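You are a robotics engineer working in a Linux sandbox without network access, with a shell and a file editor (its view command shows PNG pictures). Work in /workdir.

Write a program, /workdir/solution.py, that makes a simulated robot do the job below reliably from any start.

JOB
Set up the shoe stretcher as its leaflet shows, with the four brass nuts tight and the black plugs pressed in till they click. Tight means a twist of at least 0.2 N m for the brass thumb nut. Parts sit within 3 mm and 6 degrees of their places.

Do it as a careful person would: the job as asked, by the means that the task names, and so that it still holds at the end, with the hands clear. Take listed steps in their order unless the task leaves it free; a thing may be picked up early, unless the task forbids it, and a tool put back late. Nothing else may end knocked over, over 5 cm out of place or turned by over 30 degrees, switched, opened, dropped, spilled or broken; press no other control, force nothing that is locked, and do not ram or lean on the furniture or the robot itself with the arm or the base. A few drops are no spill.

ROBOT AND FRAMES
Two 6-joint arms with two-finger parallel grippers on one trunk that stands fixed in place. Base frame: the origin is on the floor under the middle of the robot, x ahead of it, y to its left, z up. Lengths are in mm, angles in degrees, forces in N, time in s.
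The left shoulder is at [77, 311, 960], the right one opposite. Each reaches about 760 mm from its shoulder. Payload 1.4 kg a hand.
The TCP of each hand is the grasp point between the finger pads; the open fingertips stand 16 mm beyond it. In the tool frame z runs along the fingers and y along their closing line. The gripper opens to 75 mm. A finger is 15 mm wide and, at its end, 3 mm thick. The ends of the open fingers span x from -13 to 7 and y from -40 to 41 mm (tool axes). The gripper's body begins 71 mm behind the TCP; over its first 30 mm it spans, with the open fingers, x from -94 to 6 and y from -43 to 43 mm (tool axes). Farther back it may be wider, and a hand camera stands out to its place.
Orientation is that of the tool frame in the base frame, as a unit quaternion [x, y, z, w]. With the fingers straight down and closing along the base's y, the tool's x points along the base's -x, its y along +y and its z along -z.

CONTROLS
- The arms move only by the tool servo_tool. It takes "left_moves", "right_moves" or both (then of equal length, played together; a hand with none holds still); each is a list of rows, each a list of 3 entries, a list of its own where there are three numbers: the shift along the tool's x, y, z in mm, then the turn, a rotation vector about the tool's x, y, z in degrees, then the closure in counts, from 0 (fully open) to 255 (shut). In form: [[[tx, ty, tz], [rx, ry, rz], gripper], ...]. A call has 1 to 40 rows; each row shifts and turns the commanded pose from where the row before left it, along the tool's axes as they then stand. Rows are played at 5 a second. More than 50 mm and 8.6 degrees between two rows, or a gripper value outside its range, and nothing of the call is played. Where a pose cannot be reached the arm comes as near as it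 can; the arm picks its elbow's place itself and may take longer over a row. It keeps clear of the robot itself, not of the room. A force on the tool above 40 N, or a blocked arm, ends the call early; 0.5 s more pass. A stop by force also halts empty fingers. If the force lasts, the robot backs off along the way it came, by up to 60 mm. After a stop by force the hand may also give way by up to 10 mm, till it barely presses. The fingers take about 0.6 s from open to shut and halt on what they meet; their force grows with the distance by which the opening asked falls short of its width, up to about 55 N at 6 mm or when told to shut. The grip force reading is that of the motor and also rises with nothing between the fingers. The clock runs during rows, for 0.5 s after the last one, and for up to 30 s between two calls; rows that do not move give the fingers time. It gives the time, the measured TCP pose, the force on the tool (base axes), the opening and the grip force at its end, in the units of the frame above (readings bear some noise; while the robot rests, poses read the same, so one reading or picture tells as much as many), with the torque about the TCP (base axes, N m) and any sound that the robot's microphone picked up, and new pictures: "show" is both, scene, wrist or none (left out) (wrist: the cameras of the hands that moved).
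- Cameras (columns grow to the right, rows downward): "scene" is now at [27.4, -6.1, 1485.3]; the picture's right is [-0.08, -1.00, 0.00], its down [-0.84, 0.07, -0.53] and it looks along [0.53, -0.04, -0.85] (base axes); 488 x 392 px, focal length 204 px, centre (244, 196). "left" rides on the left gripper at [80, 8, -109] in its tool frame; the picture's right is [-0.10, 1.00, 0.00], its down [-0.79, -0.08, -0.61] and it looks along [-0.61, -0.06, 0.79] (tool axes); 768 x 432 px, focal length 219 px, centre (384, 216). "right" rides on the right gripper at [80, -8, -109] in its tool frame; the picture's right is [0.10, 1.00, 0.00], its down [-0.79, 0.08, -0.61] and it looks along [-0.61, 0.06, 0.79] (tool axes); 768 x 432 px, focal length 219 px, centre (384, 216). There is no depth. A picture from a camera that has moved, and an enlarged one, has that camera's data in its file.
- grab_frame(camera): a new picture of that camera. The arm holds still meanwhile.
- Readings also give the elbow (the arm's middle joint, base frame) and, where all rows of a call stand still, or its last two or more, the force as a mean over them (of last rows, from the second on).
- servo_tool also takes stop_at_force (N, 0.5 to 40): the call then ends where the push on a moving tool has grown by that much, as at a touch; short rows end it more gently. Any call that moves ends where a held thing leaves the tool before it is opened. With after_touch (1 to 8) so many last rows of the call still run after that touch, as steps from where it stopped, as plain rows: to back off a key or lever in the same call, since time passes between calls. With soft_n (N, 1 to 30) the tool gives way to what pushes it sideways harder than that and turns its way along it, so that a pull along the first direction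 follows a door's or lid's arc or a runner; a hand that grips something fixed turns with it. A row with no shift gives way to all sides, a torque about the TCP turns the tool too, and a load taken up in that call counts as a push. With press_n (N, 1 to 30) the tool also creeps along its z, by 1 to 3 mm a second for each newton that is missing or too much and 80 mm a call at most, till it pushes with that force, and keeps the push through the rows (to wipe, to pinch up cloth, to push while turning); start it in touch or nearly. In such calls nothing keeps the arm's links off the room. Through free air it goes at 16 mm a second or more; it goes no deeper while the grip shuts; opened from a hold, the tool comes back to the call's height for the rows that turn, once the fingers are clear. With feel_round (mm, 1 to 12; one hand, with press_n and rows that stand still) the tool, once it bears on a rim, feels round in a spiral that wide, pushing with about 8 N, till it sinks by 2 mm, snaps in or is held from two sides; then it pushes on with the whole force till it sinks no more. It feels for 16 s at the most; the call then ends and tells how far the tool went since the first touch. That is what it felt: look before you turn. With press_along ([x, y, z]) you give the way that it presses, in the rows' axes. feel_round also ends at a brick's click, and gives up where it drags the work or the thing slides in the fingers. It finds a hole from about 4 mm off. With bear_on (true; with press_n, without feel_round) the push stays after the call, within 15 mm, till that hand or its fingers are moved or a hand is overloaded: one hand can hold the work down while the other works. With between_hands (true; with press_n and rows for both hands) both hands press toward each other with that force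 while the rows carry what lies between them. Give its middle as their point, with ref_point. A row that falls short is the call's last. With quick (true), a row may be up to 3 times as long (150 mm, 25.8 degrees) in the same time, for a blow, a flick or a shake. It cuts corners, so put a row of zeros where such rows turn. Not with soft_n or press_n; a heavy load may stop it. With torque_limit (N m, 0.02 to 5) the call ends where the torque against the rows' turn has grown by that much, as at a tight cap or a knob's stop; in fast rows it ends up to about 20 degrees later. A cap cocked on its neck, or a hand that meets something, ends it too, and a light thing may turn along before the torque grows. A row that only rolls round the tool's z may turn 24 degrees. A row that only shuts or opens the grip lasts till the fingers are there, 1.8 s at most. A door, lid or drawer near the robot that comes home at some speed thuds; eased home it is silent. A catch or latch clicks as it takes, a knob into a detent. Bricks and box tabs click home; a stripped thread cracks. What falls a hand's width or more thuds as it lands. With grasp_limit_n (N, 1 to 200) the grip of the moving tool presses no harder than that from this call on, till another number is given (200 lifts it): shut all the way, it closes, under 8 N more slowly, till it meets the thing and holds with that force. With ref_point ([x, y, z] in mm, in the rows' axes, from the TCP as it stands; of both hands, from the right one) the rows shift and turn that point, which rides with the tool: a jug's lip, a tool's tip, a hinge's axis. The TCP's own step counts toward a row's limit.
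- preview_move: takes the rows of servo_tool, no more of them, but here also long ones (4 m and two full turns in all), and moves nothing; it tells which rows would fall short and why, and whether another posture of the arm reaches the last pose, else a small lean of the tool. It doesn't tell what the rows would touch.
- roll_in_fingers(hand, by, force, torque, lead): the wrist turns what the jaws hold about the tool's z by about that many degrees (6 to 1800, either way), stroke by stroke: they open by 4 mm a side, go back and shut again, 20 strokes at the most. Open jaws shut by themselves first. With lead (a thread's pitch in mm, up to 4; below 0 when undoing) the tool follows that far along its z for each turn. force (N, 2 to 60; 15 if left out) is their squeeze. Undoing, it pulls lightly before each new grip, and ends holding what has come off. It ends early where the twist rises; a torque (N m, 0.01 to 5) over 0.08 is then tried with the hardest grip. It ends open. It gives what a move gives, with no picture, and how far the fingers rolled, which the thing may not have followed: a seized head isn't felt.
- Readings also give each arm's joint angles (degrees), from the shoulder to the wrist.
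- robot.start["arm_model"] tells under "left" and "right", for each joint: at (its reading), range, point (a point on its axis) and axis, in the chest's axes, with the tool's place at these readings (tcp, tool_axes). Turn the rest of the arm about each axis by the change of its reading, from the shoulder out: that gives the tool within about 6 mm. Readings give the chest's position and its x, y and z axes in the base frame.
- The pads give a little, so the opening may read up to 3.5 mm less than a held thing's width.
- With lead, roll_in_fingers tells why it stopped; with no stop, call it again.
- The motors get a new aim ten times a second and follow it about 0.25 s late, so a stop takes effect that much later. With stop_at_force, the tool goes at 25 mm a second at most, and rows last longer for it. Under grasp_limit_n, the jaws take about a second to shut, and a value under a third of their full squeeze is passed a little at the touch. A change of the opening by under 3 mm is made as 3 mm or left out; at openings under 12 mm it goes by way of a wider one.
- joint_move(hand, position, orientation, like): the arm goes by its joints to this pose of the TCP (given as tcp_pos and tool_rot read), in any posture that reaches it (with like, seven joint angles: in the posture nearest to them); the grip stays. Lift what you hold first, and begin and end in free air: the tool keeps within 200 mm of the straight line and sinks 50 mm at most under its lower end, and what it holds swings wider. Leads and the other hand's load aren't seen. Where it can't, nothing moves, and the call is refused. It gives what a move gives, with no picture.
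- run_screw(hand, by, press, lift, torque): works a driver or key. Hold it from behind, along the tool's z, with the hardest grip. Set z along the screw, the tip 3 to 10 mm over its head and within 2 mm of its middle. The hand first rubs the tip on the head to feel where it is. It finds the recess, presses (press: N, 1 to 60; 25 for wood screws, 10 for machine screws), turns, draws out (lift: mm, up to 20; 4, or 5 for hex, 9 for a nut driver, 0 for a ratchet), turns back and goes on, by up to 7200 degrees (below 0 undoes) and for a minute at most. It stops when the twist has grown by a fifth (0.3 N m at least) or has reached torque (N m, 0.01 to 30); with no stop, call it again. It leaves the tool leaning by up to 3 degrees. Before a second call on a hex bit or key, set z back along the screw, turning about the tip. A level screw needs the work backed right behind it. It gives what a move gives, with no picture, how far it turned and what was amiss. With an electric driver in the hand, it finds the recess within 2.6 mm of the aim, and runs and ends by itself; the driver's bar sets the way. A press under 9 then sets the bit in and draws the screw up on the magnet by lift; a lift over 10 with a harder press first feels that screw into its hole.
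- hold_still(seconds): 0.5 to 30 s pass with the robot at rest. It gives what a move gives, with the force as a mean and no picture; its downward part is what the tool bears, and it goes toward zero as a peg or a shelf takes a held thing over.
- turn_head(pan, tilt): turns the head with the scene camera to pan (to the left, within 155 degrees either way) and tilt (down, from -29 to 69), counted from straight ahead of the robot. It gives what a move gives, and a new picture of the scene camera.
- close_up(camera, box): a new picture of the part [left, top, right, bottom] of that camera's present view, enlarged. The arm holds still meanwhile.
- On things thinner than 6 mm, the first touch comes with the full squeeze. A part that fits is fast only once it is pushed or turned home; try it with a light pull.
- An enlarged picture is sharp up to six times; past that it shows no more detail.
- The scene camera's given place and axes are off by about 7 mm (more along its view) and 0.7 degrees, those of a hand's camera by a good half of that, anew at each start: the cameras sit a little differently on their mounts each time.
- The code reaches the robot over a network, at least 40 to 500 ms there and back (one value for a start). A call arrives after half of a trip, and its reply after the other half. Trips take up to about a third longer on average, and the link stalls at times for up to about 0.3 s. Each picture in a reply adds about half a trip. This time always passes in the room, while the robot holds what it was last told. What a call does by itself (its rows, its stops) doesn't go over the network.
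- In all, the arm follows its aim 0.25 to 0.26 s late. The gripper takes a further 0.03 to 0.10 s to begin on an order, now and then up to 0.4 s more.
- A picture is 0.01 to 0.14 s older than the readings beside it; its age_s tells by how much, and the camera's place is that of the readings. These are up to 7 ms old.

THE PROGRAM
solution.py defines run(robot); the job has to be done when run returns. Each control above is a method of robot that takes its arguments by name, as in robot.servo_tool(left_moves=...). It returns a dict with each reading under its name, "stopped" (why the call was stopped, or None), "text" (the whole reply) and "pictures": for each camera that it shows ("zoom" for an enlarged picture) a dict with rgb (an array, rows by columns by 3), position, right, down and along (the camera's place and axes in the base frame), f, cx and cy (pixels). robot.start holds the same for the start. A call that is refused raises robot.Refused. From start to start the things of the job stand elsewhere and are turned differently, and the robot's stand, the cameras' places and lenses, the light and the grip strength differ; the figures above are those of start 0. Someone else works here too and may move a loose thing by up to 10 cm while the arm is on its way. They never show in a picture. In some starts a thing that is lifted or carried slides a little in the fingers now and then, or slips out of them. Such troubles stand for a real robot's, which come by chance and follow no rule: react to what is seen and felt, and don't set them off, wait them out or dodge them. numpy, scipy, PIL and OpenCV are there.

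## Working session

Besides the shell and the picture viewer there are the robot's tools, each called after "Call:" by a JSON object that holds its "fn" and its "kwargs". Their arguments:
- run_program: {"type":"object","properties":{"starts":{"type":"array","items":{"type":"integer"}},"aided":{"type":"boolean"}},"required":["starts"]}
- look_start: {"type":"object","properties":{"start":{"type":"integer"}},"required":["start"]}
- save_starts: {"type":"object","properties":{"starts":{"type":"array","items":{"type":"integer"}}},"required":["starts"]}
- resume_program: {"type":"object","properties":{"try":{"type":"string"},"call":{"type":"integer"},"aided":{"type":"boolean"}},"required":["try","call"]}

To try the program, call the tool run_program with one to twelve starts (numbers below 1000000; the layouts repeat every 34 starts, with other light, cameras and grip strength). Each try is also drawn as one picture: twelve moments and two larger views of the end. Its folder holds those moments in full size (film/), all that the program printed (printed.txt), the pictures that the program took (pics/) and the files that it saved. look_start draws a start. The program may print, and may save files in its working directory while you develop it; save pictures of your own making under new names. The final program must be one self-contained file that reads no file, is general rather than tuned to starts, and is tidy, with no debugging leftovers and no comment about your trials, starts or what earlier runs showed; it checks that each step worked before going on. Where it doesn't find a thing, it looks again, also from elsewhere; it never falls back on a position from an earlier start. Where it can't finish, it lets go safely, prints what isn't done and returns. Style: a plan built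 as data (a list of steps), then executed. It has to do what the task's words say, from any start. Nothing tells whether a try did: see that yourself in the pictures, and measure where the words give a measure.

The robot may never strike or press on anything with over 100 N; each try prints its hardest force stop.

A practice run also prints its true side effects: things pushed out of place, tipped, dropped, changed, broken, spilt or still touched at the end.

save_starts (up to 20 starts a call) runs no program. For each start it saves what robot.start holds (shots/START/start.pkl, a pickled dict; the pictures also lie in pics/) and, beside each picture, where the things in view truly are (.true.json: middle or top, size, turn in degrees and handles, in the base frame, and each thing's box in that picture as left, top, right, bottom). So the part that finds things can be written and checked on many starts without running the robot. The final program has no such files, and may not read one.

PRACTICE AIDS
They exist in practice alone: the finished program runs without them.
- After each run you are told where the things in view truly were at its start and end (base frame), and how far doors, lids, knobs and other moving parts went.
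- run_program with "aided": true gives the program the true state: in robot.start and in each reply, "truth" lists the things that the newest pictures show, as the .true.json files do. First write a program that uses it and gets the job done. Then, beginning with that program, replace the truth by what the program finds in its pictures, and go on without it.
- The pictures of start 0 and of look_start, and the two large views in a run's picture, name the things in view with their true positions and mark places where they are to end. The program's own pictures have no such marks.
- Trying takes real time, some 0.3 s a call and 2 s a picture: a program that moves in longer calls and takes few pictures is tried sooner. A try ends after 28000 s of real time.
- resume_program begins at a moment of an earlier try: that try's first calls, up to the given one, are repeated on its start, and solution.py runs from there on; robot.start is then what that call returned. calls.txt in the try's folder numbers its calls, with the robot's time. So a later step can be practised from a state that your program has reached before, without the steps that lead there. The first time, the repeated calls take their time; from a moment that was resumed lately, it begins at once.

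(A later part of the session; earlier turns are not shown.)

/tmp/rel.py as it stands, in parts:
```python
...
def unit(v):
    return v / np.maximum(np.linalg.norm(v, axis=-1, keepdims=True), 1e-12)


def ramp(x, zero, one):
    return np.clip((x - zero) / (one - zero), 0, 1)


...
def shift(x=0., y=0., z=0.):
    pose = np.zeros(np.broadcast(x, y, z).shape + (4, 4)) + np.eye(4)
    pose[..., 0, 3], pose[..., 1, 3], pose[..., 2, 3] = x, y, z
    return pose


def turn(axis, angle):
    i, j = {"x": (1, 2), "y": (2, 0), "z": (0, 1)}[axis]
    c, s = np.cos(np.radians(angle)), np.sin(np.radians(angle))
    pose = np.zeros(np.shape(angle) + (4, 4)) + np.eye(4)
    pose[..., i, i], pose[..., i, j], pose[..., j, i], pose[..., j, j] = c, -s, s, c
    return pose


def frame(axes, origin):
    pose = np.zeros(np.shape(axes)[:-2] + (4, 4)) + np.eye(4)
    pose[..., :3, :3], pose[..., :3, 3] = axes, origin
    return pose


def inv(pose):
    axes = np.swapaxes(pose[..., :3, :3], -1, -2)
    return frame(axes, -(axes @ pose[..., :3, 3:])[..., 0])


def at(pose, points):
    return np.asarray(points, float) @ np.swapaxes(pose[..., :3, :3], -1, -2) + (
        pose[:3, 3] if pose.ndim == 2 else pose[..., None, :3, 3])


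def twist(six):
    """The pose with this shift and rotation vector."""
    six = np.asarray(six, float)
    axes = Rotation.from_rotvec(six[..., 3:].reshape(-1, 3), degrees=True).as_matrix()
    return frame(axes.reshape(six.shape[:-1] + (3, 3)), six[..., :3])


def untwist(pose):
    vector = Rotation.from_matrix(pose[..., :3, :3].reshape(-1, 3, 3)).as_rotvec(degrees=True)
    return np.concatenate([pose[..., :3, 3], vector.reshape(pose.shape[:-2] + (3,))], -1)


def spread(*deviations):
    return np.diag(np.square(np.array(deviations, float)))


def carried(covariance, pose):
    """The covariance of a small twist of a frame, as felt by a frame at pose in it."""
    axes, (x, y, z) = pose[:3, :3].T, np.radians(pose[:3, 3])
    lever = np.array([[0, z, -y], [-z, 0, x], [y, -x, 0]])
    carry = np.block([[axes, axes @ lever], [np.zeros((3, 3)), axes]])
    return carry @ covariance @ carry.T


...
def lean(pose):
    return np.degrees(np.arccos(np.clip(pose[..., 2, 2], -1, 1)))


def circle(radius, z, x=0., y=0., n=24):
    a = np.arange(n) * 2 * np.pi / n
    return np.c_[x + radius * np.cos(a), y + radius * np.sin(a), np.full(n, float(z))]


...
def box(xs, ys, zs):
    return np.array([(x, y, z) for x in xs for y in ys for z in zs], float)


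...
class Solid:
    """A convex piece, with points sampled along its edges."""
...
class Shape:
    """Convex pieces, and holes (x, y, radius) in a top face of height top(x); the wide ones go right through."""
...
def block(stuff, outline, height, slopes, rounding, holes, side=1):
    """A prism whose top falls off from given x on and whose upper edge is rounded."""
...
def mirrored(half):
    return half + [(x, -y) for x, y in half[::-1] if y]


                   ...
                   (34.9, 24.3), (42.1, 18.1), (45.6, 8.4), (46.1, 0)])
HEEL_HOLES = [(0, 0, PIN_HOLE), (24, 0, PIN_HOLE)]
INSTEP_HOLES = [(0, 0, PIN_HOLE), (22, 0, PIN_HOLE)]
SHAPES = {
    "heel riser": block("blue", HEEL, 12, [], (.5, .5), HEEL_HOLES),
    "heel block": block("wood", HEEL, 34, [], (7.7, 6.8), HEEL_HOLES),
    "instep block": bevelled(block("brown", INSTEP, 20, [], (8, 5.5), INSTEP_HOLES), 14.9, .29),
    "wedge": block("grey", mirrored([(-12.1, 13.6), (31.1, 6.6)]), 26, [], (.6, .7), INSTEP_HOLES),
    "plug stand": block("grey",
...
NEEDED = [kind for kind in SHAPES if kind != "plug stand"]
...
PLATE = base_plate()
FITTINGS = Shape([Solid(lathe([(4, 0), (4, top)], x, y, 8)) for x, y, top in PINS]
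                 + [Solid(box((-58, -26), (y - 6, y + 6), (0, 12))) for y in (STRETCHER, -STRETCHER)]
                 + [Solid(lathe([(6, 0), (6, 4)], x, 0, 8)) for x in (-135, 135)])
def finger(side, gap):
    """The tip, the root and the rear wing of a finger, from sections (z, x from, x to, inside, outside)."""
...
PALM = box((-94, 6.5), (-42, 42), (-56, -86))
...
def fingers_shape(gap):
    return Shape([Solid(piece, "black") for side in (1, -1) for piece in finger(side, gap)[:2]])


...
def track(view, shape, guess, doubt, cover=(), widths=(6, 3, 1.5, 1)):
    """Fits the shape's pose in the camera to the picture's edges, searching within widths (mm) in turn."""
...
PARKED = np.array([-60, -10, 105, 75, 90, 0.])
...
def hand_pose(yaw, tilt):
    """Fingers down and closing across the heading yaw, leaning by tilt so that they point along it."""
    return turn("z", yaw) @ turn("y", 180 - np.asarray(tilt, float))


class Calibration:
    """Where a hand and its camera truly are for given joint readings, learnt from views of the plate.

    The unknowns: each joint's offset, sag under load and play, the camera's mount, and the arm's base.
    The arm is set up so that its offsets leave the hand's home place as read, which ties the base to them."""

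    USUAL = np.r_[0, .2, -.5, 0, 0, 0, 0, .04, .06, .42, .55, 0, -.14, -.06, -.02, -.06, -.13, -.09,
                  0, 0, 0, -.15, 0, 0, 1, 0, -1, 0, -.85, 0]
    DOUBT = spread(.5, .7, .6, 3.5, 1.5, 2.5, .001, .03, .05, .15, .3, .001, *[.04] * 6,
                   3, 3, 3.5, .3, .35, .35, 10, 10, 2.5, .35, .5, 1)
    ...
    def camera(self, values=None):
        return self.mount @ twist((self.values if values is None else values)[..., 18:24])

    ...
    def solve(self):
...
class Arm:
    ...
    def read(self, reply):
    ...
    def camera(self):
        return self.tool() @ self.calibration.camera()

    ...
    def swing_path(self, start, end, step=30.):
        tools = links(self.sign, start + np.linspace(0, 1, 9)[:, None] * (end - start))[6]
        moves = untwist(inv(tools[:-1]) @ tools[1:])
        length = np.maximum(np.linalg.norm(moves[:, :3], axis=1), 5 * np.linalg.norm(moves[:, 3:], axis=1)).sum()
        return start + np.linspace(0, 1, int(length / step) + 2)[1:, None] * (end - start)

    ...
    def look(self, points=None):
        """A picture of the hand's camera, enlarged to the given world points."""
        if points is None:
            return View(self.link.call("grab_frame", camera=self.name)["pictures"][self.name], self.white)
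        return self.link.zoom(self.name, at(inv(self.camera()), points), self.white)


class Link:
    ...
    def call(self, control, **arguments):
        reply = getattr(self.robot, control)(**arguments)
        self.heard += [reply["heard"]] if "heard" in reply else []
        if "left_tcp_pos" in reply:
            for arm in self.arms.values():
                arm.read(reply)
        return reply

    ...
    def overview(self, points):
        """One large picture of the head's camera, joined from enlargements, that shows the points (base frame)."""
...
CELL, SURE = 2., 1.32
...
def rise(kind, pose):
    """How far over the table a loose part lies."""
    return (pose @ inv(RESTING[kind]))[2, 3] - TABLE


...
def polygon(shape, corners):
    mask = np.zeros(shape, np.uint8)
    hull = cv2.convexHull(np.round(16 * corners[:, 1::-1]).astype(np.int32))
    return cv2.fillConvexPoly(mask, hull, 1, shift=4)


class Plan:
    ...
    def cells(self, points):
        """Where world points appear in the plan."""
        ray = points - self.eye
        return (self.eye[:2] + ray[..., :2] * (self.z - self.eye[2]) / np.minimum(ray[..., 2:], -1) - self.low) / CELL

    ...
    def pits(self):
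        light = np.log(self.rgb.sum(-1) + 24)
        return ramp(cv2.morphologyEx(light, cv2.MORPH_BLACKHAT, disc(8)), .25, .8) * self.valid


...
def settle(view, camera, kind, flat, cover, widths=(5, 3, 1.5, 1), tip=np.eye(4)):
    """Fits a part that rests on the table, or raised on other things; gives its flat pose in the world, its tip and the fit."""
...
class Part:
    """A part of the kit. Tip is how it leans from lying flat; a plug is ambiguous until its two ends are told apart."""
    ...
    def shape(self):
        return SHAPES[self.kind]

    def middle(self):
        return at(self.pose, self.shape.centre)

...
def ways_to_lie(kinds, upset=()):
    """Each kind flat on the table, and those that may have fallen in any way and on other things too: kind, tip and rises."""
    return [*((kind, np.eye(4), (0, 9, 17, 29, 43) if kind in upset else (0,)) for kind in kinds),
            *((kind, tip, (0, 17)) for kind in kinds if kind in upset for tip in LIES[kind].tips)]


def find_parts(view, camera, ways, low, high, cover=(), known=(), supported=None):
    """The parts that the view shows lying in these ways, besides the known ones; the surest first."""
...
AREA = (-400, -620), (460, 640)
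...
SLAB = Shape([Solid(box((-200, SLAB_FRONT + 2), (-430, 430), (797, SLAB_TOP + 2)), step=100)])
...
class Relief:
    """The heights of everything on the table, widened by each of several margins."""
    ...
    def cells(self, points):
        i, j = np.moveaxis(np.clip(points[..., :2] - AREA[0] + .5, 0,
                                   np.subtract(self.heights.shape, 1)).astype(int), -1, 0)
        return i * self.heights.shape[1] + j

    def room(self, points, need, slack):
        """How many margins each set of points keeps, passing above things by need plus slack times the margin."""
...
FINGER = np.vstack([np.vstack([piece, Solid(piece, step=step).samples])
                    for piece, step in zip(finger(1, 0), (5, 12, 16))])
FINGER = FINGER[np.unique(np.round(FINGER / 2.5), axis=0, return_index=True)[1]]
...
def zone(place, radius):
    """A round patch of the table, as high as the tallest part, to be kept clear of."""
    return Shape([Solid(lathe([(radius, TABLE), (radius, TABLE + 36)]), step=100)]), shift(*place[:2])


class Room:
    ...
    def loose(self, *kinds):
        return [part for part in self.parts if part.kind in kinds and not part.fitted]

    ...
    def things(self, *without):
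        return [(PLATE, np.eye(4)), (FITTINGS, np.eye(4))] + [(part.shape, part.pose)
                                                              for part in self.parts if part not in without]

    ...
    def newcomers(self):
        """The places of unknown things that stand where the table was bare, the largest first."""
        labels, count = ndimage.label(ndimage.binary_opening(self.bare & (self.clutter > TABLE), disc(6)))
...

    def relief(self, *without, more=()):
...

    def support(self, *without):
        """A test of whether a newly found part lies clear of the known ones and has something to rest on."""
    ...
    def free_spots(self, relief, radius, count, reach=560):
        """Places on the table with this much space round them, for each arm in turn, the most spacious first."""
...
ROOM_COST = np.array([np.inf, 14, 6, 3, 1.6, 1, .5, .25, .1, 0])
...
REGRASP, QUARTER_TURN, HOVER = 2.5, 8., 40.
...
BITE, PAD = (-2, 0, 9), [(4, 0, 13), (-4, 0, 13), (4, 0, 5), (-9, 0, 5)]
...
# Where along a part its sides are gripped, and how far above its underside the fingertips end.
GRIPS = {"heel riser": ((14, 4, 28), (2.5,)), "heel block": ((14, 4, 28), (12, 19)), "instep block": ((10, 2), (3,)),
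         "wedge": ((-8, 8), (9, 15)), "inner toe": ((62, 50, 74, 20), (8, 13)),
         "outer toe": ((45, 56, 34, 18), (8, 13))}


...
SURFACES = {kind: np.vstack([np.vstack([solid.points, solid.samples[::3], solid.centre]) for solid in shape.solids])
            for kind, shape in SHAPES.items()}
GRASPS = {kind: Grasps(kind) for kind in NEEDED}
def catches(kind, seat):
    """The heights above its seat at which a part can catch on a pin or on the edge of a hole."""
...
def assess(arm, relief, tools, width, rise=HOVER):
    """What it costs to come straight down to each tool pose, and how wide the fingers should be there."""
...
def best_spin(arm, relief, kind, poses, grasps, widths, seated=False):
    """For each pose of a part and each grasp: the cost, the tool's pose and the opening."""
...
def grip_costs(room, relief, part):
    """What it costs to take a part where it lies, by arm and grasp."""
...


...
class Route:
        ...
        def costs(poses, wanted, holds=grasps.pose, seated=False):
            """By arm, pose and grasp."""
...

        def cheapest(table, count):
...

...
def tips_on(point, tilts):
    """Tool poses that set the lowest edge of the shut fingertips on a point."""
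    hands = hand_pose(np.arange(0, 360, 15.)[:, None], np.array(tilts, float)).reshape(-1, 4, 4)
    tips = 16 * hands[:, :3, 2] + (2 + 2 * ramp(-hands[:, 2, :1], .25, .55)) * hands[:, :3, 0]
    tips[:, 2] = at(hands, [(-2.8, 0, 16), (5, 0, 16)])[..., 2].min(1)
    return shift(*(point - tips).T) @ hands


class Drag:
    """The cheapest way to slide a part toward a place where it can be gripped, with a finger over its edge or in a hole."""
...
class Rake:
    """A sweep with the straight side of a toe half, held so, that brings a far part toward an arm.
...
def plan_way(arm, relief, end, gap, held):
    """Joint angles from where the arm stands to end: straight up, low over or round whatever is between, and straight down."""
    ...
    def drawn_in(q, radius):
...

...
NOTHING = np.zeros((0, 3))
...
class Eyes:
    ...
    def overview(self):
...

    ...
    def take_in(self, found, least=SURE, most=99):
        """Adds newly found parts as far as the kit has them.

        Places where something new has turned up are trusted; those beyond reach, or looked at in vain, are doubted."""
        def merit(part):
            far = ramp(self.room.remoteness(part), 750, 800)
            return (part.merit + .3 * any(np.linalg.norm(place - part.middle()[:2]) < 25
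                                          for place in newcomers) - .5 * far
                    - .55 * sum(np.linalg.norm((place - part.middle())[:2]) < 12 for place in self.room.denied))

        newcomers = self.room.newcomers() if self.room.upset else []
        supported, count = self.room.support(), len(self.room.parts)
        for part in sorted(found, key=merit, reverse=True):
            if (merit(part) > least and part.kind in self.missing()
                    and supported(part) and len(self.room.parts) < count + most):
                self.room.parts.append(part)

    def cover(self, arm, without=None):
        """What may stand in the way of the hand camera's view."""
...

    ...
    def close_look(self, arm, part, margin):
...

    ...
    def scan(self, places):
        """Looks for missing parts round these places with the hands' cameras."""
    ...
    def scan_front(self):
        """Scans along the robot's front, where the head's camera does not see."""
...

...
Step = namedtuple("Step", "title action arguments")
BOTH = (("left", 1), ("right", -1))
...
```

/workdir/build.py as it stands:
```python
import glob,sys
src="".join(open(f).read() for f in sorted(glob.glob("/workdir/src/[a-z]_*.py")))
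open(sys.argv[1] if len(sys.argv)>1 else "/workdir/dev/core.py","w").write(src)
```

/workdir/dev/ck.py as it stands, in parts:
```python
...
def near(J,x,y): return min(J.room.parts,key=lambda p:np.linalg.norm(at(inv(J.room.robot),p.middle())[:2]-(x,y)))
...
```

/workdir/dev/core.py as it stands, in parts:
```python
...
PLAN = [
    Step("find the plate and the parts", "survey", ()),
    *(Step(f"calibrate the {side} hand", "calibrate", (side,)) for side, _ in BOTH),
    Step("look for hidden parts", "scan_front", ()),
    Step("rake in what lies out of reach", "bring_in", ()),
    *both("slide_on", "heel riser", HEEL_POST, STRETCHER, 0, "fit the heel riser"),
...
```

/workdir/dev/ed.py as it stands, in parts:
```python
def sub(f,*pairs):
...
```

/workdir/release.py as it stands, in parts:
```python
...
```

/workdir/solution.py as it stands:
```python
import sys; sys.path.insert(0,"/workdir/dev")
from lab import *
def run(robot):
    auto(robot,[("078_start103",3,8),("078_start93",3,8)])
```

```bash
cd /workdir && cat dev/ed.py && grep -n '.\{121,\}' src/*.py | grep -v 'note(' | awk -F: '{print $1":"$2": "length($0)-length($1)-length($2)-2}' | wc -l && grep -n '.\{121,\}' src/*.py | grep -v 'note(' | cut -c1-260
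```

```text
def sub(f,*pairs):
    s=open('/workdir/src/'+f).read()
    for a,b in zip(pairs[::2],pairs[1::2]):
        assert s.count(a)==1,(f,a,s.count(a))
        s=s.replace(a,b)
    open('/workdir/src/'+f,'w').write(s)
74
src/b_shapes.py:78:    "plug stand": block("grey", mirrored([(-17.3, 12), (-16.1, 14.8), (-13.3, 16), (63.3, 16), (66.1, 14.8), (67.3, 12)]),
src/c_vision.py:141:            pose = pose @ twist(np.linalg.solve(told + prior, slope.T @ (trust * miss) - prior @ untwist(inv(guess) @ pose)))
src/d_arm.py:50:    return [factor * link[..., :3, k] for link, k, factor in zip(frames, (2, 1, 1, 1, 0, 2), (sign, 1, 1, 1, sign, sign))]
src/d_arm.py:91:        self.tie = np.array([(0, -4.9 * sign, 0), (.5, 0, 1), (4.5, 0, 1.6), (4.15, 0, -.7), (0, 2.3 * sign, 0), (0, -.7 * sign, 0)])
src/d_arm.py:103:        return self.base @ shoulder @ shift(*np.moveaxis(v[..., :6] @ self.tie, -1, 0)) @ twist(v[..., 24:30]) @ inv(shoulder)
src/d_arm.py:154:            self.values = self.values - self.doubt @ (slope.T @ (trust * miss[0].ravel()) + prior @ (self.values - self.USUAL))
src/d_arm.py:160:    return way * (np.array([.28, .6, .8, 1.1, 1., .78]) + (0, .11, 0, .1, .1, 0) * np.abs(load)) - (0, .03, 0, 0, 0, 0) * load
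src/d_arm.py:173:        self.measured = frame(Rotation.from_quat(reply[self.name + "_tool_rot"]).as_matrix(), reply[self.name + "_tcp_pos"])
src/d_arm.py:324:            part = self.call("close_up", camera="scene", box=[*first.tolist(), *(first + tile).tolist()])["pictures"]["zoom"]
src/e_search.py:47:    Its middle sinks by drop, and it may end so many quarter turns from lying properly. Tips are its wrong ways of lying."""
src/e_search.py:159:                score += (.9 if stuff == "grey" else .3) * cv2.matchTemplate(pits[around], weights.astype(np.float32), cv2.TM_CCORR)
src/e_search.py:170:    """Fits a part that rests on the table, or raised on other things; gives its flat pose in the world, its tip and the fit."""
src/e_search.py:212:    """Each kind flat on the table, and those that may have fallen in any way and on other things too: kind, tip and rises."""
src/e_search.py:231:                found.append(Part(kind, flat @ found_tip, found_tip, fit.share + .5 * fit.holes + .5 * min(score, 1) - unusual))
src/f_room.py:66:                patch = self.heights[low[0]:int(max(cells[:, 0].max(), 0)) + 2, low[1]:int(max(cells[:, 1].max(), 0)) + 2]
src/f_room.py:68:                    np.maximum(patch, int(10 * points[:, 2].max()), out=patch, where=polygon(patch.shape, cells - low) > 0)
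src/f_room.py:76:        i, j = np.moveaxis(np.clip(points[..., :2] - AREA[0] + .5, 0, np.subtract(self.heights.shape, 1)).astype(int), -1, 0)
src/f_room.py:89:FINGER = np.vstack([np.vstack([piece, Solid(piece, step=step).samples]) for piece, step in zip(finger(1, 0), (5, 12, 16))])
src/f_room.py:95:    return np.concatenate([(FINGER + np.multiply.outer(gaps, (0, .5, 0))[..., None, :]) * (1, side, 1) for side in (1, -1)], -2)
src/f_room.py:135:    """What is known of the table and the things on it; robot is the pose of the robot's base frame, plan the newest overview.
src/f_room.py:137:    Bare is where the table has ever been seen free of unknown things; upset are the kinds of part that may have fallen."""
src/f_room.py:167:        return [(PLATE, np.eye(4)), (FITTINGS, np.eye(4))] + [(part.shape, part.pose) for part in self.parts if part not in without]
src/f_room.py:174:        return tuple(np.moveaxis(np.clip((points[..., :2] - AREA[0]) / CELL, 0, np.subtract(self.bare.shape, 1)).astype(int), -1, 0))
src/f_room.py:183:        return Relief(self.clutter, [*self.things(*without), *more, *(zone(place, 150) for place in self.lost), (SLAB, self.robot)])
src/f_room.py:219:        spots = self.free_spots(relief, 14 + min(SHAPES[kind].radius, 34), 10 if kind == "nut" else 30, 640 if "toe" in kind else 560)
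src/g_plans.py:14:         "wedge": ((-8, 8), (9, 15)), "inner toe": ((62, 50, 74, 20), (8, 13)), "outer toe": ((45, 56, 34, 18), (8, 13))}
src/g_plans.py:28:        slope, y = np.mean([np.polyfit(side[:, 0] - x, side[:, 1], 1) for side in (near[near[:, 1] > 0], near[near[:, 1] < 0])], 0)
src/g_plans.py:34:    return [(x - middle[0], y - middle[1], *rest, cost + 3 * ramp(middle[0] - x, 30, 50)) for x, y, *rest, cost in found]
src/g_plans.py:41:    variants = [*product(ends, (0,), (0, 3.5)), *product((0,), (12, -12) if kind == "plug" else (12, -12, 24, -24), (0,))]
src/g_plans.py:60:            yield (*(ahead * min(length, 70) * turn("z", yaw)[:2, 0]), yaw, (-35, -25, -10, 10, 25, 40, 52), low, 3 * abs(ahead), 0)
src/g_plans.py:64:    """The poses of the tool in a part's frame that grip it as it lies; a firm one is square enough to fit the part with."""
src/g_plans.py:110:    return turn("z", np.arange(0, 360, 15. if seated else 10.) if kind == "nut" or kind == "plug" and seated else np.zeros(1))
src/g_plans.py:147:        cost, gap = assess(arm, relief, shift(z=4 * (kind == "plug")) @ tools, widths, max(HOVER, catches(kind, poses[0])[0] + 25))
src/g_plans.py:191:            return (costs(shift(z=3) @ self.stops, cheapest(take, 30), holds) + self.rest[:, None]).min(1, initial=np.inf)
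src/g_plans.py:220:        _, self.tool, self.gap = (x[0, 0] for x in best_spin(self.arm, relief, kind, part.pose[None], holds[g, None], self.width))
src/g_plans.py:233:    """The cheapest way to take a part that lies the wrong way up, so that it can be let go nearer to its proper side."""
src/g_plans.py:258:    """The cheapest way to slide a part toward a place where it can be gripped, with a finger over its edge or in a hole."""
src/g_plans.py:261:    WAYS = (turn("z", np.arange(0, 360, 15.))[:, None, :3, 0] * np.array([25, 45, 70, 100, 140, 190])[:, None]).reshape(-1, 3)
src/g_plans.py:270:        onward = np.min([(best_spin(arm, relief, part.kind, ends, grasps.pose[k], grasps.width[k])[0] + grasps.cost[k]).min(1)
src/g_plans.py:288:        """Tool poses with a finger's back on the part; how each pulls, where it touches, its cost and its longest stroke.
src/g_plans.py:293:            hands = hand_pose(np.arange(0, 360, 7.5)[:, None], np.arange(14, 72, 4.)).reshape(-1, 4, 4) @ turn("z", 90 * side)
src/g_plans.py:301:            yield shift(*touched.T) @ hands @ shift(-x, y * side, -z), unit(faces * (1, 1, 0)), touched, 4 * flat + (z - 4) / 2, strokes
src/g_plans.py:309:                hands = hand_pose(np.arange(0, 360, 7.5)[:, None], np.arange(28, 66, 6.)).reshape(-1, 4, 4) @ turn("z", roll)
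src/g_plans.py:319:        points = points - 2 * unit(points - part.middle()) + np.linspace(0, 1, 12)[:, None, None, None] * self.WAYS[:, None]
src/g_plans.py:347:        met = np.array([np.linalg.norm(swept - other.middle(), axis=2).min(1) < other.shape.radius + 10 for other in others])
src/g_plans.py:361:    rakes = [Rake(room, part, toe, grasp) for toe in room.loose(*(kind for kind in NEEDED if "toe" in kind and kind != part.kind))
src/g_plans.py:373:    if route.take < 6 or route.cost < Drag.COST + 4 + 4 * (part.kind == "plug") or rise(part.kind, part.pose @ inv(part.tip)) > 1:
src/g_plans.py:404:    """Joint angles from where the arm stands to end: straight up, low over or round whatever is between, and straight down."""
src/g_plans.py:437:    detours = [[], *([drawn_in(q, radius) for q in ends] for radius in (500, 420, 340)), [np.r_[q[0], PARKED[1:4], q[4:]] for q in ends]]
src/h_job.py:52:            way = plan_way(arm, self.room.relief(), PARKED, max(arm.gap, 1.), NOTHING) if self.room else arm.swing_path(arm.q, PARKED)
src/h_job.py:90:            return (part.merit + .3 * any(np.linalg.norm(place - part.middle()[:2]) < 25 for place in newcomers) - .5 * far
src/h_job.py:96:            if merit(part) > least and part.kind in self.missing() and supported(part) and len(self.room.parts) < count + most:
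src/h_job.py:130:                fit = track(view, fingers_shape(arm.gap), tool, doubt, [(Shape([Solid(PALM)]), tool)], (8, 5, 3, 1.5, 1))
src/h_job.py:137:        return arm.look(at(part.pose, part.shape.centre) + box((-1, 1), (-1, 1), (-.6, .6)) * (.75 * part.shape.radius + margin))
src/h_job.py:142:        flat, tip, fit = settle(view, camera, part.kind, part.pose @ inv(part.tip), cover, (12, 8, 5, 3, 1.5, 1, 1), part.tip)
src/h_job.py:152:        merits = [fit.share - lean(tip) / 2000 + .08 * (part.kind != "plug") * fit.length / part.shape.radius for _, tip, fit in choices]
src/h_job.py:168:        firm, slid = (carried(spread(*deviations), inv(grasp)) for deviations in ((1.5, .7, 1.5, 1.5, 2.5, 2), (6, 1, 6, 3, 12, 6)))
src/h_job.py:184:                fit = track(view, part.shape, inv(arm.camera()) @ shift(z=height) @ part.pose, doubt, self.cover(arm, part),
src/h_job.py:194:        """Brings a hand's camera high over a point, to a new place each time; gives the arm, or None if none gets there."""
src/h_job.py:214:        return find_parts(view, arm.camera(), ways_to_lie(kinds, self.room.upset), point[:2] - 125, point[:2] + 125, self.cover(arm)[:2],
src/h_job.py:251:        """Looks everywhere for missing parts; doubtful finds count only if they are of this kind and there is no other."""
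src/h_job.py:258:        found += self.scan(self.room.newcomers() + places) + self.scan_front() + self.scan(box((-80, 70), (-70, 70), (0,))[:, :2])
src/i_hands.py:45:        """Comes straight down to a pose from this height, again until the miss (along, across the fingers, up) is small."""
src/i_hands.py:63:        return [x[0, 0] for x in best_spin(arm, self.room.relief(part), part.kind, pose[None], grasp[None], width, seated)]
src/i_hands.py:183:        """Gets a part into a hand so that it can be fitted; gives the seat as turned for that hand, and the opening there."""
src/i_hands.py:243:            now, later = (grip_costs(self.room, self.room.relief(part, more=things), part).min() for things in ((), more))
src/i_hands.py:258:        """Lays the held part at the stop from which the rest of its way is cheapest, or else anywhere clear of more things."""
src/i_hands.py:264:        cost, tools, gaps = (x[:, 0] for x in best_spin(arm, relief, part.kind, shift(z=3) @ stops, grasp[None], self.hold.width))
src/i_hands.py:294:        cost += costs[best] + ROOM_COST[relief.room(at(poses, SURFACES[part.kind]), 0, 0)] + np.arange(len(spots))[:, None] / 60
src/i_hands.py:322:        sideways = (3.5 + strength) * np.sin(phase)[:, None] * np.where(phase[:, None] <= 2 * np.pi, (1, 0, 0), (0, 1, 0))
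src/i_hands.py:348:                if not np.isfinite(assess(arm, self.room.relief(hold.part), (shift(z=8) @ seat @ hold.grasp)[None], hold.width - 4, top + 8)[0][0]):
src/i_hands.py:362:        """Slides a part that has caught down its pins, shaking it where it sticks; gives the height left, if it is on them."""
src/i_hands.py:437:        fit = track(self.close_look(arm, part, 10), part.shape, inv(arm.camera()) @ part.pose, spread(1.5, 1.5, .7, 1, 1, .01),
src/z_plan.py:11:    return [Step(f"{title} ({side} stretcher)", action, (kind.format(side), shift(x, sign * y, z))) for side, sign in BOTH]
```

```bash
cd /workdir && cp -r src old/src_before_tidy && cat > dev/tidy1.py <<'EOF'
from ed import sub
sub("b_shapes.py",
'''    "plug stand": block("grey", mirrored([(-17.3, 12), (-16.1, 14.8), (-13.3, 16), (63.3, 16), (66.1, 14.8), (67.3, 12)]),
                       17, [], (.6, .7), [(0, 0, 3.6), (50, 0, 3.6)]),
''','''    "plug stand": block("grey", STAND, 17, [], (.6, .7), [(0, 0, 3.6), (50, 0, 3.6)]),
''',
'''HEEL_HOLES = [''','''STAND = mirrored([(-17.3, 12), (-16.1, 14.8), (-13.3, 16), (63.3, 16), (66.1, 14.8), (67.3, 12)])
HEEL_HOLES = [''')
sub("c_vision.py",
'''            pose = pose @ twist(np.linalg.solve(told + prior, slope.T @ (trust * miss) - prior @ untwist(inv(guess) @ pose)))
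''','''            strayed = untwist(inv(guess) @ pose)
            pose = pose @ twist(np.linalg.solve(told + prior, slope.T @ (trust * miss) - prior @ strayed))
''')
sub("d_arm.py",
'''    return [factor * link[..., :3, k] for link, k, factor in zip(frames, (2, 1, 1, 1, 0, 2), (sign, 1, 1, 1, sign, sign))]
''','''    senses = (sign, 1, 1, 1, sign, sign)
    return [sense * link[..., :3, k] for link, k, sense in zip(frames, (2, 1, 1, 1, 0, 2), senses)]
''',
'''        self.tie = np.array([(0, -4.9 * sign, 0), (.5, 0, 1), (4.5, 0, 1.6), (4.15, 0, -.7), (0, 2.3 * sign, 0), (0, -.7 * sign, 0)])
''','''        self.tie = np.array([(0, -4.9 * sign, 0), (.5, 0, 1), (4.5, 0, 1.6),
                             (4.15, 0, -.7), (0, 2.3 * sign, 0), (0, -.7 * sign, 0)])
''',
'''        return self.base @ shoulder @ shift(*np.moveaxis(v[..., :6] @ self.tie, -1, 0)) @ twist(v[..., 24:30]) @ inv(shoulder)
''','''        tied = shift(*np.moveaxis(v[..., :6] @ self.tie, -1, 0))
        return self.base @ shoulder @ tied @ twist(v[..., 24:30]) @ inv(shoulder)
''',
'''            self.values = self.values - self.doubt @ (slope.T @ (trust * miss[0].ravel()) + prior @ (self.values - self.USUAL))
''','''            gradient = slope.T @ (trust * miss[0].ravel()) + prior @ (self.values - self.USUAL)
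            self.values = self.values - self.doubt @ gradient
''',
'''    return way * (np.array([.28, .6, .8, 1.1, 1., .78]) + (0, .11, 0, .1, .1, 0) * np.abs(load)) - (0, .03, 0, 0, 0, 0) * load
''','''    friction = np.array([.28, .6, .8, 1.1, 1., .78]) + (0, .11, 0, .1, .1, 0) * np.abs(load)
    return way * friction - (0, .03, 0, 0, 0, 0) * load
''',
'''        self.measured = frame(Rotation.from_quat(reply[self.name + "_tool_rot"]).as_matrix(), reply[self.name + "_tcp_pos"])
''','''        axes = Rotation.from_quat(reply[self.name + "_tool_rot"]).as_matrix()
        self.measured = frame(axes, reply[self.name + "_tcp_pos"])
''',
'''            part = self.call("close_up", camera="scene", box=[*first.tolist(), *(first + tile).tolist()])["pictures"]["zoom"]
''','''            corners = [*first.tolist(), *(first + tile).tolist()]
            part = self.call("close_up", camera="scene", box=corners)["pictures"]["zoom"]
''')
sub("e_search.py",
'''    Its middle sinks by drop, and it may end so many quarter turns from lying properly. Tips are its wrong ways of lying."""
''','''    Its middle sinks by drop, and it may end so many quarter turns from lying properly.
    Tips are its wrong ways of lying."""
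''',
'''                score += (.9 if stuff == "grey" else .3) * cv2.matchTemplate(pits[around], weights.astype(np.float32), cv2.TM_CCORR)
''','''                pitted = cv2.matchTemplate(pits[around], weights.astype(np.float32), cv2.TM_CCORR)
                score += (.9 if stuff == "grey" else .3) * pitted
''',
'''    """Fits a part that rests on the table, or raised on other things; gives its flat pose in the world, its tip and the fit."""
''','''    """Fits a part that rests on the table or on other things; gives its flat world pose, its tip and the fit."""
''',
'''    """Each kind flat on the table, and those that may have fallen in any way and on other things too: kind, tip and rises."""
''','''    """Kind, tip and rises: each kind flat on the table, and upset ones in any way and on other things too."""
''',
'''                found.append(Part(kind, flat @ found_tip, found_tip, fit.share + .5 * fit.holes + .5 * min(score, 1) - unusual))
''','''                merit = fit.share + .5 * fit.holes + .5 * min(score, 1) - unusual
                found.append(Part(kind, flat @ found_tip, found_tip, merit))
''')
sub("f_room.py",
'''                patch = self.heights[low[0]:int(max(cells[:, 0].max(), 0)) + 2, low[1]:int(max(cells[:, 1].max(), 0)) + 2]
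                if patch.size:
                    np.maximum(patch, int(10 * points[:, 2].max()), out=patch, where=polygon(patch.shape, cells - low) > 0)
''','''                high = np.maximum(cells.max(0), 0).astype(int) + 2
                patch = self.heights[low[0]:high[0], low[1]:high[1]]
                if patch.size:
                    covered = polygon(patch.shape, cells - low) > 0
                    np.maximum(patch, int(10 * points[:, 2].max()), out=patch, where=covered)
''',
'''        i, j = np.moveaxis(np.clip(points[..., :2] - AREA[0] + .5, 0, np.subtract(self.heights.shape, 1)).astype(int), -1, 0)
        return i * self.heights.shape[1] + j
''','''        cells = np.clip(points[..., :2] - AREA[0] + .5, 0, np.subtract(self.heights.shape, 1)).astype(int)
        return cells[..., 0] * self.heights.shape[1] + cells[..., 1]
''',
'''FINGER = np.vstack([np.vstack([piece, Solid(piece, step=step).samples]) for piece, step in zip(finger(1, 0), (5, 12, 16))])
''','''FINGER = np.vstack([np.vstack([piece, Solid(piece, step=step).samples])
                    for piece, step in zip(finger(1, 0), (5, 12, 16))])
''',
'''    return np.concatenate([(FINGER + np.multiply.outer(gaps, (0, .5, 0))[..., None, :]) * (1, side, 1) for side in (1, -1)], -2)
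''','''    one = FINGER + np.multiply.outer(gaps, (0, .5, 0))[..., None, :]
    return np.concatenate([one, one * (1, -1, 1)], -2)
''',
'''    """What is known of the table and the things on it; robot is the pose of the robot's base frame, plan the newest overview.

    Bare is where the table has ever been seen free of unknown things; upset are the kinds of part that may have fallen."""
''','''    """What is known of the table and the things on it.

    Robot is the pose of the robot's base frame, plan the newest overview, and bare where the table has ever been seen
    free of unknown things. Upset are the kinds of part that may have fallen."""
''',
'''        return [(PLATE, np.eye(4)), (FITTINGS, np.eye(4))] + [(part.shape, part.pose) for part in self.parts if part not in without]
''','''        parts = [(part.shape, part.pose) for part in self.parts if part not in without]
        return [(PLATE, np.eye(4)), (FITTINGS, np.eye(4)), *parts]
''',
'''        return tuple(np.moveaxis(np.clip((points[..., :2] - AREA[0]) / CELL, 0, np.subtract(self.bare.shape, 1)).astype(int), -1, 0))
''','''        cells = np.clip((points[..., :2] - AREA[0]) / CELL, 0, np.subtract(self.bare.shape, 1)).astype(int)
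        return cells[..., 0], cells[..., 1]
''',
'''        return Relief(self.clutter, [*self.things(*without), *more, *(zone(place, 150) for place in self.lost), (SLAB, self.robot)])
''','''        unsure = [zone(place, 150) for place in self.lost]
        return Relief(self.clutter, [*self.things(*without), *more, *unsure, (SLAB, self.robot)])
''',
'''        spots = self.free_spots(relief, 14 + min(SHAPES[kind].radius, 34), 10 if kind == "nut" else 30, 640 if "toe" in kind else 560)
''','''        count, reach = 10 if kind == "nut" else 30, 640 if "toe" in kind else 560
        spots = self.free_spots(relief, 14 + min(SHAPES[kind].radius, 34), count, reach)
''')
sub("g_plans.py",
'''GRIPS = {"heel riser": ((14, 4, 28), (2.5,)), "heel block": ((14, 4, 28), (12, 19)), "instep block": ((10, 2), (3,)),
         "wedge": ((-8, 8), (9, 15)), "inner toe": ((62, 50, 74, 20), (8, 13)), "outer toe": ((45, 56, 34, 18), (8, 13))}
''','''GRIPS = {"heel riser": ((14, 4, 28), (2.5,)), "heel block": ((14, 4, 28), (12, 19)),
         "instep block": ((10, 2), (3,)), "wedge": ((-8, 8), (9, 15)),
         "inner toe": ((62, 50, 74, 20), (8, 13)), "outer toe": ((45, 56, 34, 18), (8, 13))}
''',
'''        slope, y = np.mean([np.polyfit(side[:, 0] - x, side[:, 1], 1) for side in (near[near[:, 1] > 0], near[near[:, 1] < 0])], 0)
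''','''        sides = near[near[:, 1] > 0], near[near[:, 1] < 0]
        slope, y = np.mean([np.polyfit(side[:, 0] - x, side[:, 1], 1) for side in sides], 0)
''',
'''    return [(x - middle[0], y - middle[1], *rest, cost + 3 * ramp(middle[0] - x, 30, 50)) for x, y, *rest, cost in found]
''','''    return [(x - middle[0], y - middle[1], *rest, cost + 3 * ramp(middle[0] - x, 30, 50))
            for x, y, *rest, cost in found]
''',
'''    variants = [*product(ends, (0,), (0, 3.5)), *product((0,), (12, -12) if kind == "plug" else (12, -12, 24, -24), (0,))]
''','''    leans = (12, -12) if kind == "plug" else (12, -12, 24, -24)
    variants = [*product(ends, (0,), (0, 3.5)), *product((0,), leans, (0,))]
''',
'''            yield (*(ahead * min(length, 70) * turn("z", yaw)[:2, 0]), yaw, (-35, -25, -10, 10, 25, 40, 52), low, 3 * abs(ahead), 0)
''','''            x, y = ahead * min(length, 70) * turn("z", yaw)[:2, 0]
            yield x, y, yaw, (-35, -25, -10, 10, 25, 40, 52), low, 3 * abs(ahead), 0
''',
'''    """The poses of the tool in a part's frame that grip it as it lies; a firm one is square enough to fit the part with."""
''','''    """The tool's poses in a part's frame that grip it as it lies; a firm one is square enough to fit it with."""
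''',
'''    return turn("z", np.arange(0, 360, 15. if seated else 10.) if kind == "nut" or kind == "plug" and seated else np.zeros(1))
''','''    spinning = kind == "nut" or kind == "plug" and seated
    return turn("z", np.arange(0, 360, 15. if seated else 10.) if spinning else np.zeros(1))
''',
'''        cost, gap = assess(arm, relief, shift(z=4 * (kind == "plug")) @ tools, widths, max(HOVER, catches(kind, poses[0])[0] + 25))
''','''        height = max(HOVER, catches(kind, poses[0])[0] + 25)
        cost, gap = assess(arm, relief, shift(z=4 * (kind == "plug")) @ tools, widths, height)
''',
'''            return (costs(shift(z=3) @ self.stops, cheapest(take, 30), holds) + self.rest[:, None]).min(1, initial=np.inf)
''','''            lay = costs(shift(z=3) @ self.stops, cheapest(take, 30), holds)
            return (lay + self.rest[:, None]).min(1, initial=np.inf)
''',
'''        _, self.tool, self.gap = (x[0, 0] for x in best_spin(self.arm, relief, kind, part.pose[None], holds[g, None], self.width))
''','''        _, tools, gaps = best_spin(self.arm, relief, kind, part.pose[None], holds[g, None], self.width)
        self.tool, self.gap = tools[0, 0], gaps[0, 0]
''',
'''    """The cheapest way to take a part that lies the wrong way up, so that it can be let go nearer to its proper side."""
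''','''    """The cheapest way to take a part that lies the wrong way up, to let it go nearer to its proper side."""
''',
'''    """The cheapest way to slide a part toward a place where it can be gripped, with a finger over its edge or in a hole."""
''','''    """The cheapest way to slide a part to where it can be gripped, with a finger over its edge or in a hole."""
''',
'''    WAYS = (turn("z", np.arange(0, 360, 15.))[:, None, :3, 0] * np.array([25, 45, 70, 100, 140, 190])[:, None]).reshape(-1, 3)
''','''    WAYS = np.array([length * way for way in circle(1, 0) for length in (25, 45, 70, 100, 140, 190)])
''',
'''        onward = np.min([(best_spin(arm, relief, part.kind, ends, grasps.pose[k], grasps.width[k])[0] + grasps.cost[k]).min(1)
                         for arm in room.arms], 0) + np.linalg.norm(ways, axis=1) / 40 + self.COST
''','''        takes = [best_spin(arm, relief, part.kind, ends, grasps.pose[k], grasps.width[k])[0] for arm in room.arms]
        onward = np.min(takes + grasps.cost[k], (0, 2)) + np.linalg.norm(ways, axis=1) / 40 + self.COST
''',
'''        """Tool poses with a finger's back on the part; how each pulls, where it touches, its cost and its longest stroke.
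''','''        """Tool poses with a finger's back on the part; for each its pull, where it touches, cost and longest stroke.
''',
'''            hands = hand_pose(np.arange(0, 360, 7.5)[:, None], np.arange(14, 72, 4.)).reshape(-1, 4, 4) @ turn("z", 90 * side)
''','''            hands = hand_poses(7.5, np.arange(14, 72, 4.)) @ turn("z", 90 * side)
''',
'''            yield shift(*touched.T) @ hands @ shift(-x, y * side, -z), unit(faces * (1, 1, 0)), touched, 4 * flat + (z - 4) / 2, strokes
''','''            tools = shift(*touched.T) @ hands @ shift(-x, y * side, -z)
            yield tools, unit(faces * (1, 1, 0)), touched, 4 * flat + (z - 4) / 2, strokes
''',
'''                hands = hand_pose(np.arange(0, 360, 7.5)[:, None], np.arange(28, 66, 6.)).reshape(-1, 4, 4) @ turn("z", roll)
''','''                hands = hand_poses(7.5, np.arange(28, 66, 6.)) @ turn("z", roll)
''',
'''    hands = hand_pose(np.arange(0, 360, 15.)[:, None], np.array(tilts, float)).reshape(-1, 4, 4)
''','''    hands = hand_poses(15., tilts)
''',
'''        points = points - 2 * unit(points - part.middle()) + np.linspace(0, 1, 12)[:, None, None, None] * self.WAYS[:, None]
''','''        points = points - 2 * unit(points - part.middle())
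        points = points + np.linspace(0, 1, 12)[:, None, None, None] * self.WAYS[:, None]
''',
'''        met = np.array([np.linalg.norm(swept - other.middle(), axis=2).min(1) < other.shape.radius + 10 for other in others])
''','''        met = np.array([np.linalg.norm(swept - other.middle(), axis=2).min(1) < other.shape.radius + 10
                        for other in others])
''',
'''    rakes = [Rake(room, part, toe, grasp) for toe in room.loose(*(kind for kind in NEEDED if "toe" in kind and kind != part.kind))
             for grasp in GRASPS[toe.kind].pose[GRASPS[toe.kind].firm] if grasp[0, 2] > .74 and at(grasp, BITE)[0] < 40]
''','''    toes = room.loose(*(kind for kind in NEEDED if "toe" in kind and kind != part.kind))
    rakes = [Rake(room, part, toe, grasp) for toe in toes for grasp in GRASPS[toe.kind].pose[GRASPS[toe.kind].firm]
             if grasp[0, 2] > .74 and at(grasp, BITE)[0] < 40]
''',
'''    if route.take < 6 or route.cost < Drag.COST + 4 + 4 * (part.kind == "plug") or rise(part.kind, part.pose @ inv(part.tip)) > 1:
''','''    raised = rise(part.kind, part.pose @ inv(part.tip)) > 1
    if raised or route.take < 6 or route.cost < Drag.COST + 4 + 4 * (part.kind == "plug"):
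''',
'''    """Joint angles from where the arm stands to end: straight up, low over or round whatever is between, and straight down."""
''','''    """Joint angles from where the arm stands to end: straight up, low over or round what is between, and down."""
''',
'''    detours = [[], *([drawn_in(q, radius) for q in ends] for radius in (500, 420, 340)), [np.r_[q[0], PARKED[1:4], q[4:]] for q in ends]]
''','''    detours = [[], *([drawn_in(q, radius) for q in ends] for radius in (500, 420, 340)),
               [np.r_[q[0], PARKED[1:4], q[4:]] for q in ends]]
''')
sub("d_arm.py",
'''class Calibration:
''','''def hand_poses(step, tilts):
    """The hand at each of these tilts, at headings all round."""
    return hand_pose(np.arange(0, 360, step)[:, None], tilts).reshape(-1, 4, 4)


class Calibration:
''')
sub("h_job.py",
'''            way = plan_way(arm, self.room.relief(), PARKED, max(arm.gap, 1.), NOTHING) if self.room else arm.swing_path(arm.q, PARKED)
''','''            way = (plan_way(arm, self.room.relief(), PARKED, max(arm.gap, 1.), NOTHING) if self.room
                   else arm.swing_path(arm.q, PARKED))
''',
'''            return (part.merit + .3 * any(np.linalg.norm(place - part.middle()[:2]) < 25 for place in newcomers) - .5 * far
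                    - .55 * sum(np.linalg.norm((place - part.middle())[:2]) < 12 for place in self.room.denied))
''','''            new = any(np.linalg.norm(place - part.middle()[:2]) < 25 for place in newcomers)
            denials = sum(np.linalg.norm((place - part.middle())[:2]) < 12 for place in self.room.denied)
            return part.merit + .3 * new - .5 * far - .55 * denials
''',
'''        supported, count = self.room.support(), len(self.room.parts)
''','''        supported, limit = self.room.support(), len(self.room.parts) + most
''',
'''and len(self.room.parts) < count + most:
''','''and len(self.room.parts) < limit:
''',
'''                fit = track(view, fingers_shape(arm.gap), tool, doubt, [(Shape([Solid(PALM)]), tool)], (8, 5, 3, 1.5, 1))
''','''                palm = [(Shape([Solid(PALM)]), tool)]
                fit = track(view, fingers_shape(arm.gap), tool, doubt, palm, (8, 5, 3, 1.5, 1))
''',
'''        return arm.look(at(part.pose, part.shape.centre) + box((-1, 1), (-1, 1), (-.6, .6)) * (.75 * part.shape.radius + margin))
''','''        return arm.look(part.middle() + box((-1, 1), (-1, 1), (-.6, .6)) * (.75 * part.shape.radius + margin))
''',
'''        flat, tip, fit = settle(view, camera, part.kind, part.pose @ inv(part.tip), cover, (12, 8, 5, 3, 1.5, 1, 1), part.tip)
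''','''        flat = part.pose @ inv(part.tip)
        flat, tip, fit = settle(view, camera, part.kind, flat, cover, (12, 8, 5, 3, 1.5, 1, 1), part.tip)
''',
'''        merits = [fit.share - lean(tip) / 2000 + .08 * (part.kind != "plug") * fit.length / part.shape.radius for _, tip, fit in choices]
''','''        merits = [fit.share - lean(tip) / 2000 + .08 * (part.kind != "plug") * fit.length / part.shape.radius
                  for _, tip, fit in choices]
''',
'''        firm, slid = (carried(spread(*deviations), inv(grasp)) for deviations in ((1.5, .7, 1.5, 1.5, 2.5, 2), (6, 1, 6, 3, 12, 6)))
''','''        firm = carried(spread(1.5, .7, 1.5, 1.5, 2.5, 2), inv(grasp))
        slid = carried(spread(6, 1, 6, 3, 12, 6), inv(grasp))
''',
'''                fit = track(view, part.shape, inv(arm.camera()) @ shift(z=height) @ part.pose, doubt, self.cover(arm, part),
                            (6, 4, 2.5, 1.5, 1))
''','''                guess = inv(arm.camera()) @ shift(z=height) @ part.pose
                fit = track(view, part.shape, guess, doubt, self.cover(arm, part), (6, 4, 2.5, 1.5, 1))
''',
'''        """Brings a hand's camera high over a point, to a new place each time; gives the arm, or None if none gets there."""
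        hands = hand_pose(np.arange(0, 360, 30.)[:, None], np.arange(-25, 56, 10.)).reshape(-1, 4, 4)
''','''        """Brings a hand's camera high over a point, to a new place each time; gives that arm, or None."""
        hands = hand_poses(30., np.arange(-25, 56, 10.))
''',
'''        return find_parts(view, arm.camera(), ways_to_lie(kinds, self.room.upset), point[:2] - 125, point[:2] + 125, self.cover(arm)[:2],
                          [part for part in self.room.parts if part not in without], self.room.support(*without))
''','''        known = [part for part in self.room.parts if part not in without]
        return find_parts(view, arm.camera(), ways_to_lie(kinds, self.room.upset), point[:2] - 125, point[:2] + 125,
                          self.cover(arm)[:2], known, self.room.support(*without))
''',
'''        """Looks everywhere for missing parts; doubtful finds count only if they are of this kind and there is no other."""
''','''        """Looks everywhere for missing parts; a doubtful find counts only if it is the only one of this kind."""
''',
'''        found += self.scan(self.room.newcomers() + places) + self.scan_front() + self.scan(box((-80, 70), (-70, 70), (0,))[:, :2])
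''','''        over_plate = box((-80, 70), (-70, 70), (0,))[:, :2]
        found += self.scan(self.room.newcomers() + places) + self.scan_front() + self.scan(over_plate)
''')
sub("i_hands.py",
'''        """Comes straight down to a pose from this height, again until the miss (along, across the fingers, up) is small."""
''','''        """Comes straight down to a pose from this height, until the miss (along, across the fingers, up) is small."""
''',
'''        return [x[0, 0] for x in best_spin(arm, self.room.relief(part), part.kind, pose[None], grasp[None], width, seated)]
''','''        tables = best_spin(arm, self.room.relief(part), part.kind, pose[None], grasp[None], width, seated)
        return [table[0, 0] for table in tables]
''',
'''        """Gets a part into a hand so that it can be fitted; gives the seat as turned for that hand, and the opening there."""
''','''        """Gets a part into a hand, ready to fit; gives the seat as turned for that hand, and the opening there."""
''',
'''            now, later = (grip_costs(self.room, self.room.relief(part, more=things), part).min() for things in ((), more))
            if later > now + 3:
''','''            now = grip_costs(self.room, self.room.relief(part), part).min()
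            if grip_costs(self.room, self.room.relief(part, more=more), part).min() > now + 3:
''',
'''        """Lays the held part at the stop from which the rest of its way is cheapest, or else anywhere clear of more things."""
''','''        """Lays the held part at the stop from which its way on is cheapest, or else anywhere clear of more things."""
''',
'''        cost, tools, gaps = (x[:, 0] for x in best_spin(arm, relief, part.kind, shift(z=3) @ stops, grasp[None], self.hold.width))
''','''        tables = best_spin(arm, relief, part.kind, shift(z=3) @ stops, grasp[None], self.hold.width)
        cost, tools, gaps = (table[:, 0] for table in tables)
''',
'''        cost += costs[best] + ROOM_COST[relief.room(at(poses, SURFACES[part.kind]), 0, 0)] + np.arange(len(spots))[:, None] / 60
''','''        cost += ROOM_COST[relief.room(at(poses, SURFACES[part.kind]), 0, 0)]
        cost += costs[best] + np.arange(len(spots))[:, None] / 60
''',
'''        sideways = (3.5 + strength) * np.sin(phase)[:, None] * np.where(phase[:, None] <= 2 * np.pi, (1, 0, 0), (0, 1, 0))
''','''        ways = np.where(phase[:, None] <= 2 * np.pi, (1, 0, 0), (0, 1, 0))
        sideways = (3.5 + strength) * np.sin(phase)[:, None] * ways
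''',
'''                if not np.isfinite(assess(arm, self.room.relief(hold.part), (shift(z=8) @ seat @ hold.grasp)[None], hold.width - 4, top + 8)[0][0]):
''','''                low = shift(z=8) @ seat @ hold.grasp
                if np.isinf(assess(arm, self.room.relief(hold.part), low[None], hold.width - 4, top + 8)[0][0]):
''',
'''        """Slides a part that has caught down its pins, shaking it where it sticks; gives the height left, if it is on them."""
''','''        """Slides a part down its pins, shaking it where it sticks; gives the height left, if it is on them."""
''',
'''        fit = track(self.close_look(arm, part, 10), part.shape, inv(arm.camera()) @ part.pose, spread(1.5, 1.5, .7, 1, 1, .01),
                    self.cover(arm, part)[:1], (4, 2.5, 1.5, 1))
''','''        view, doubt = self.close_look(arm, part, 10), spread(1.5, 1.5, .7, 1, 1, .01)
        fit = track(view, part.shape, inv(arm.camera()) @ part.pose, doubt, self.cover(arm, part)[:1], (4, 2.5, 1.5, 1))
''')
sub("z_plan.py",
'''    return [Step(f"{title} ({side} stretcher)", action, (kind.format(side), shift(x, sign * y, z))) for side, sign in BOTH]
''','''    return [Step(f"{title} ({side} stretcher)", action, (kind.format(side), shift(x, sign * y, z)))
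            for side, sign in BOTH]
''')
EOF
cd dev && python3 tidy1.py && cd .. && grep -n '.\{121,\}' src/*.py | grep -v 'note(' | cut -c1-200; python3 build.py && python3 release.py /tmp/rel.py && python3 dev/lint.py /tmp/rel.py; cd /tmp && time python3 -c "
import rel,numpy as np
W=(rel.turn('z', np.arange(0, 360, 15.))[:, None, :3, 0] * np.array([25, 45, 70, 100, 140, 190])[:, None]).reshape(-1, 3)
print(np.abs(W-rel.Drag.WAYS).max())"; head -c 600 /tmp/rel.py
```

```text
2613 lines
uncalled __init__
uncalled __init__
uncalled __init__
uncalled __init__
uncalled __init__
uncalled __init__
uncalled __init__
uncalled __init__
uncalled __init__
uncalled __init__
uncalled __init__
uncalled __init__
uncalled __init__
uncalled __init__
uncalled __init__
uncalled __init__
uncalled __init__
uncalled __init__
uncalled __init__
uncalled __init__
unused global _
lines 2613 longest 120 >130: 0 >120: 0
1.7053025658242404e-13
from collections import namedtuple
from itertools import product

import cv2
import numpy as np
from scipy import ndimage, stats
from scipy.spatial import ConvexHull
from scipy.spatial.transform import Rotation

# ---------------------------------------------------------------- geometry
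# Poses are 4 x 4 matrices (or stacks of them); mm and degrees throughout.

DOWN = np.array([0, 0, -1.])


def unit(v):
    return v / np.maximum(np.linalg.norm(v, axis=-1, keepdims=True), 1e-12)


def ramp(x, zero, one):
    return np.clip((x - zero) / (one - zero), 0, 1)


def wrap(angle):
    return (angle +
real	0m2.007s
user	0m2.237s
sys	0m0.115s
```

```bash
cd /workdir && python3 - <<'EOF'
s=open('src/a_geometry.py').read()
doc='''"""Sets up the pair of shoe stretchers on their base plate.

The head's camera finds the plate and the loose parts by their outlines, and each hand is calibrated against the plate.
Then PLAN, at the end of this file, is carried out step by step: risers, wedges and toe halves go on their pins, the
plugs are pressed in till they click, the blocks go on the posts, and the nuts are run down and tightened.
"""

'''
open('src/a_geometry.py','w').write(doc+s)
EOF
python3 build.py && python3 release.py && cp solution.py old/release_081.py && grep -n "note\|truth\|open(" solution.py | head
```

```text
2620 lines
```

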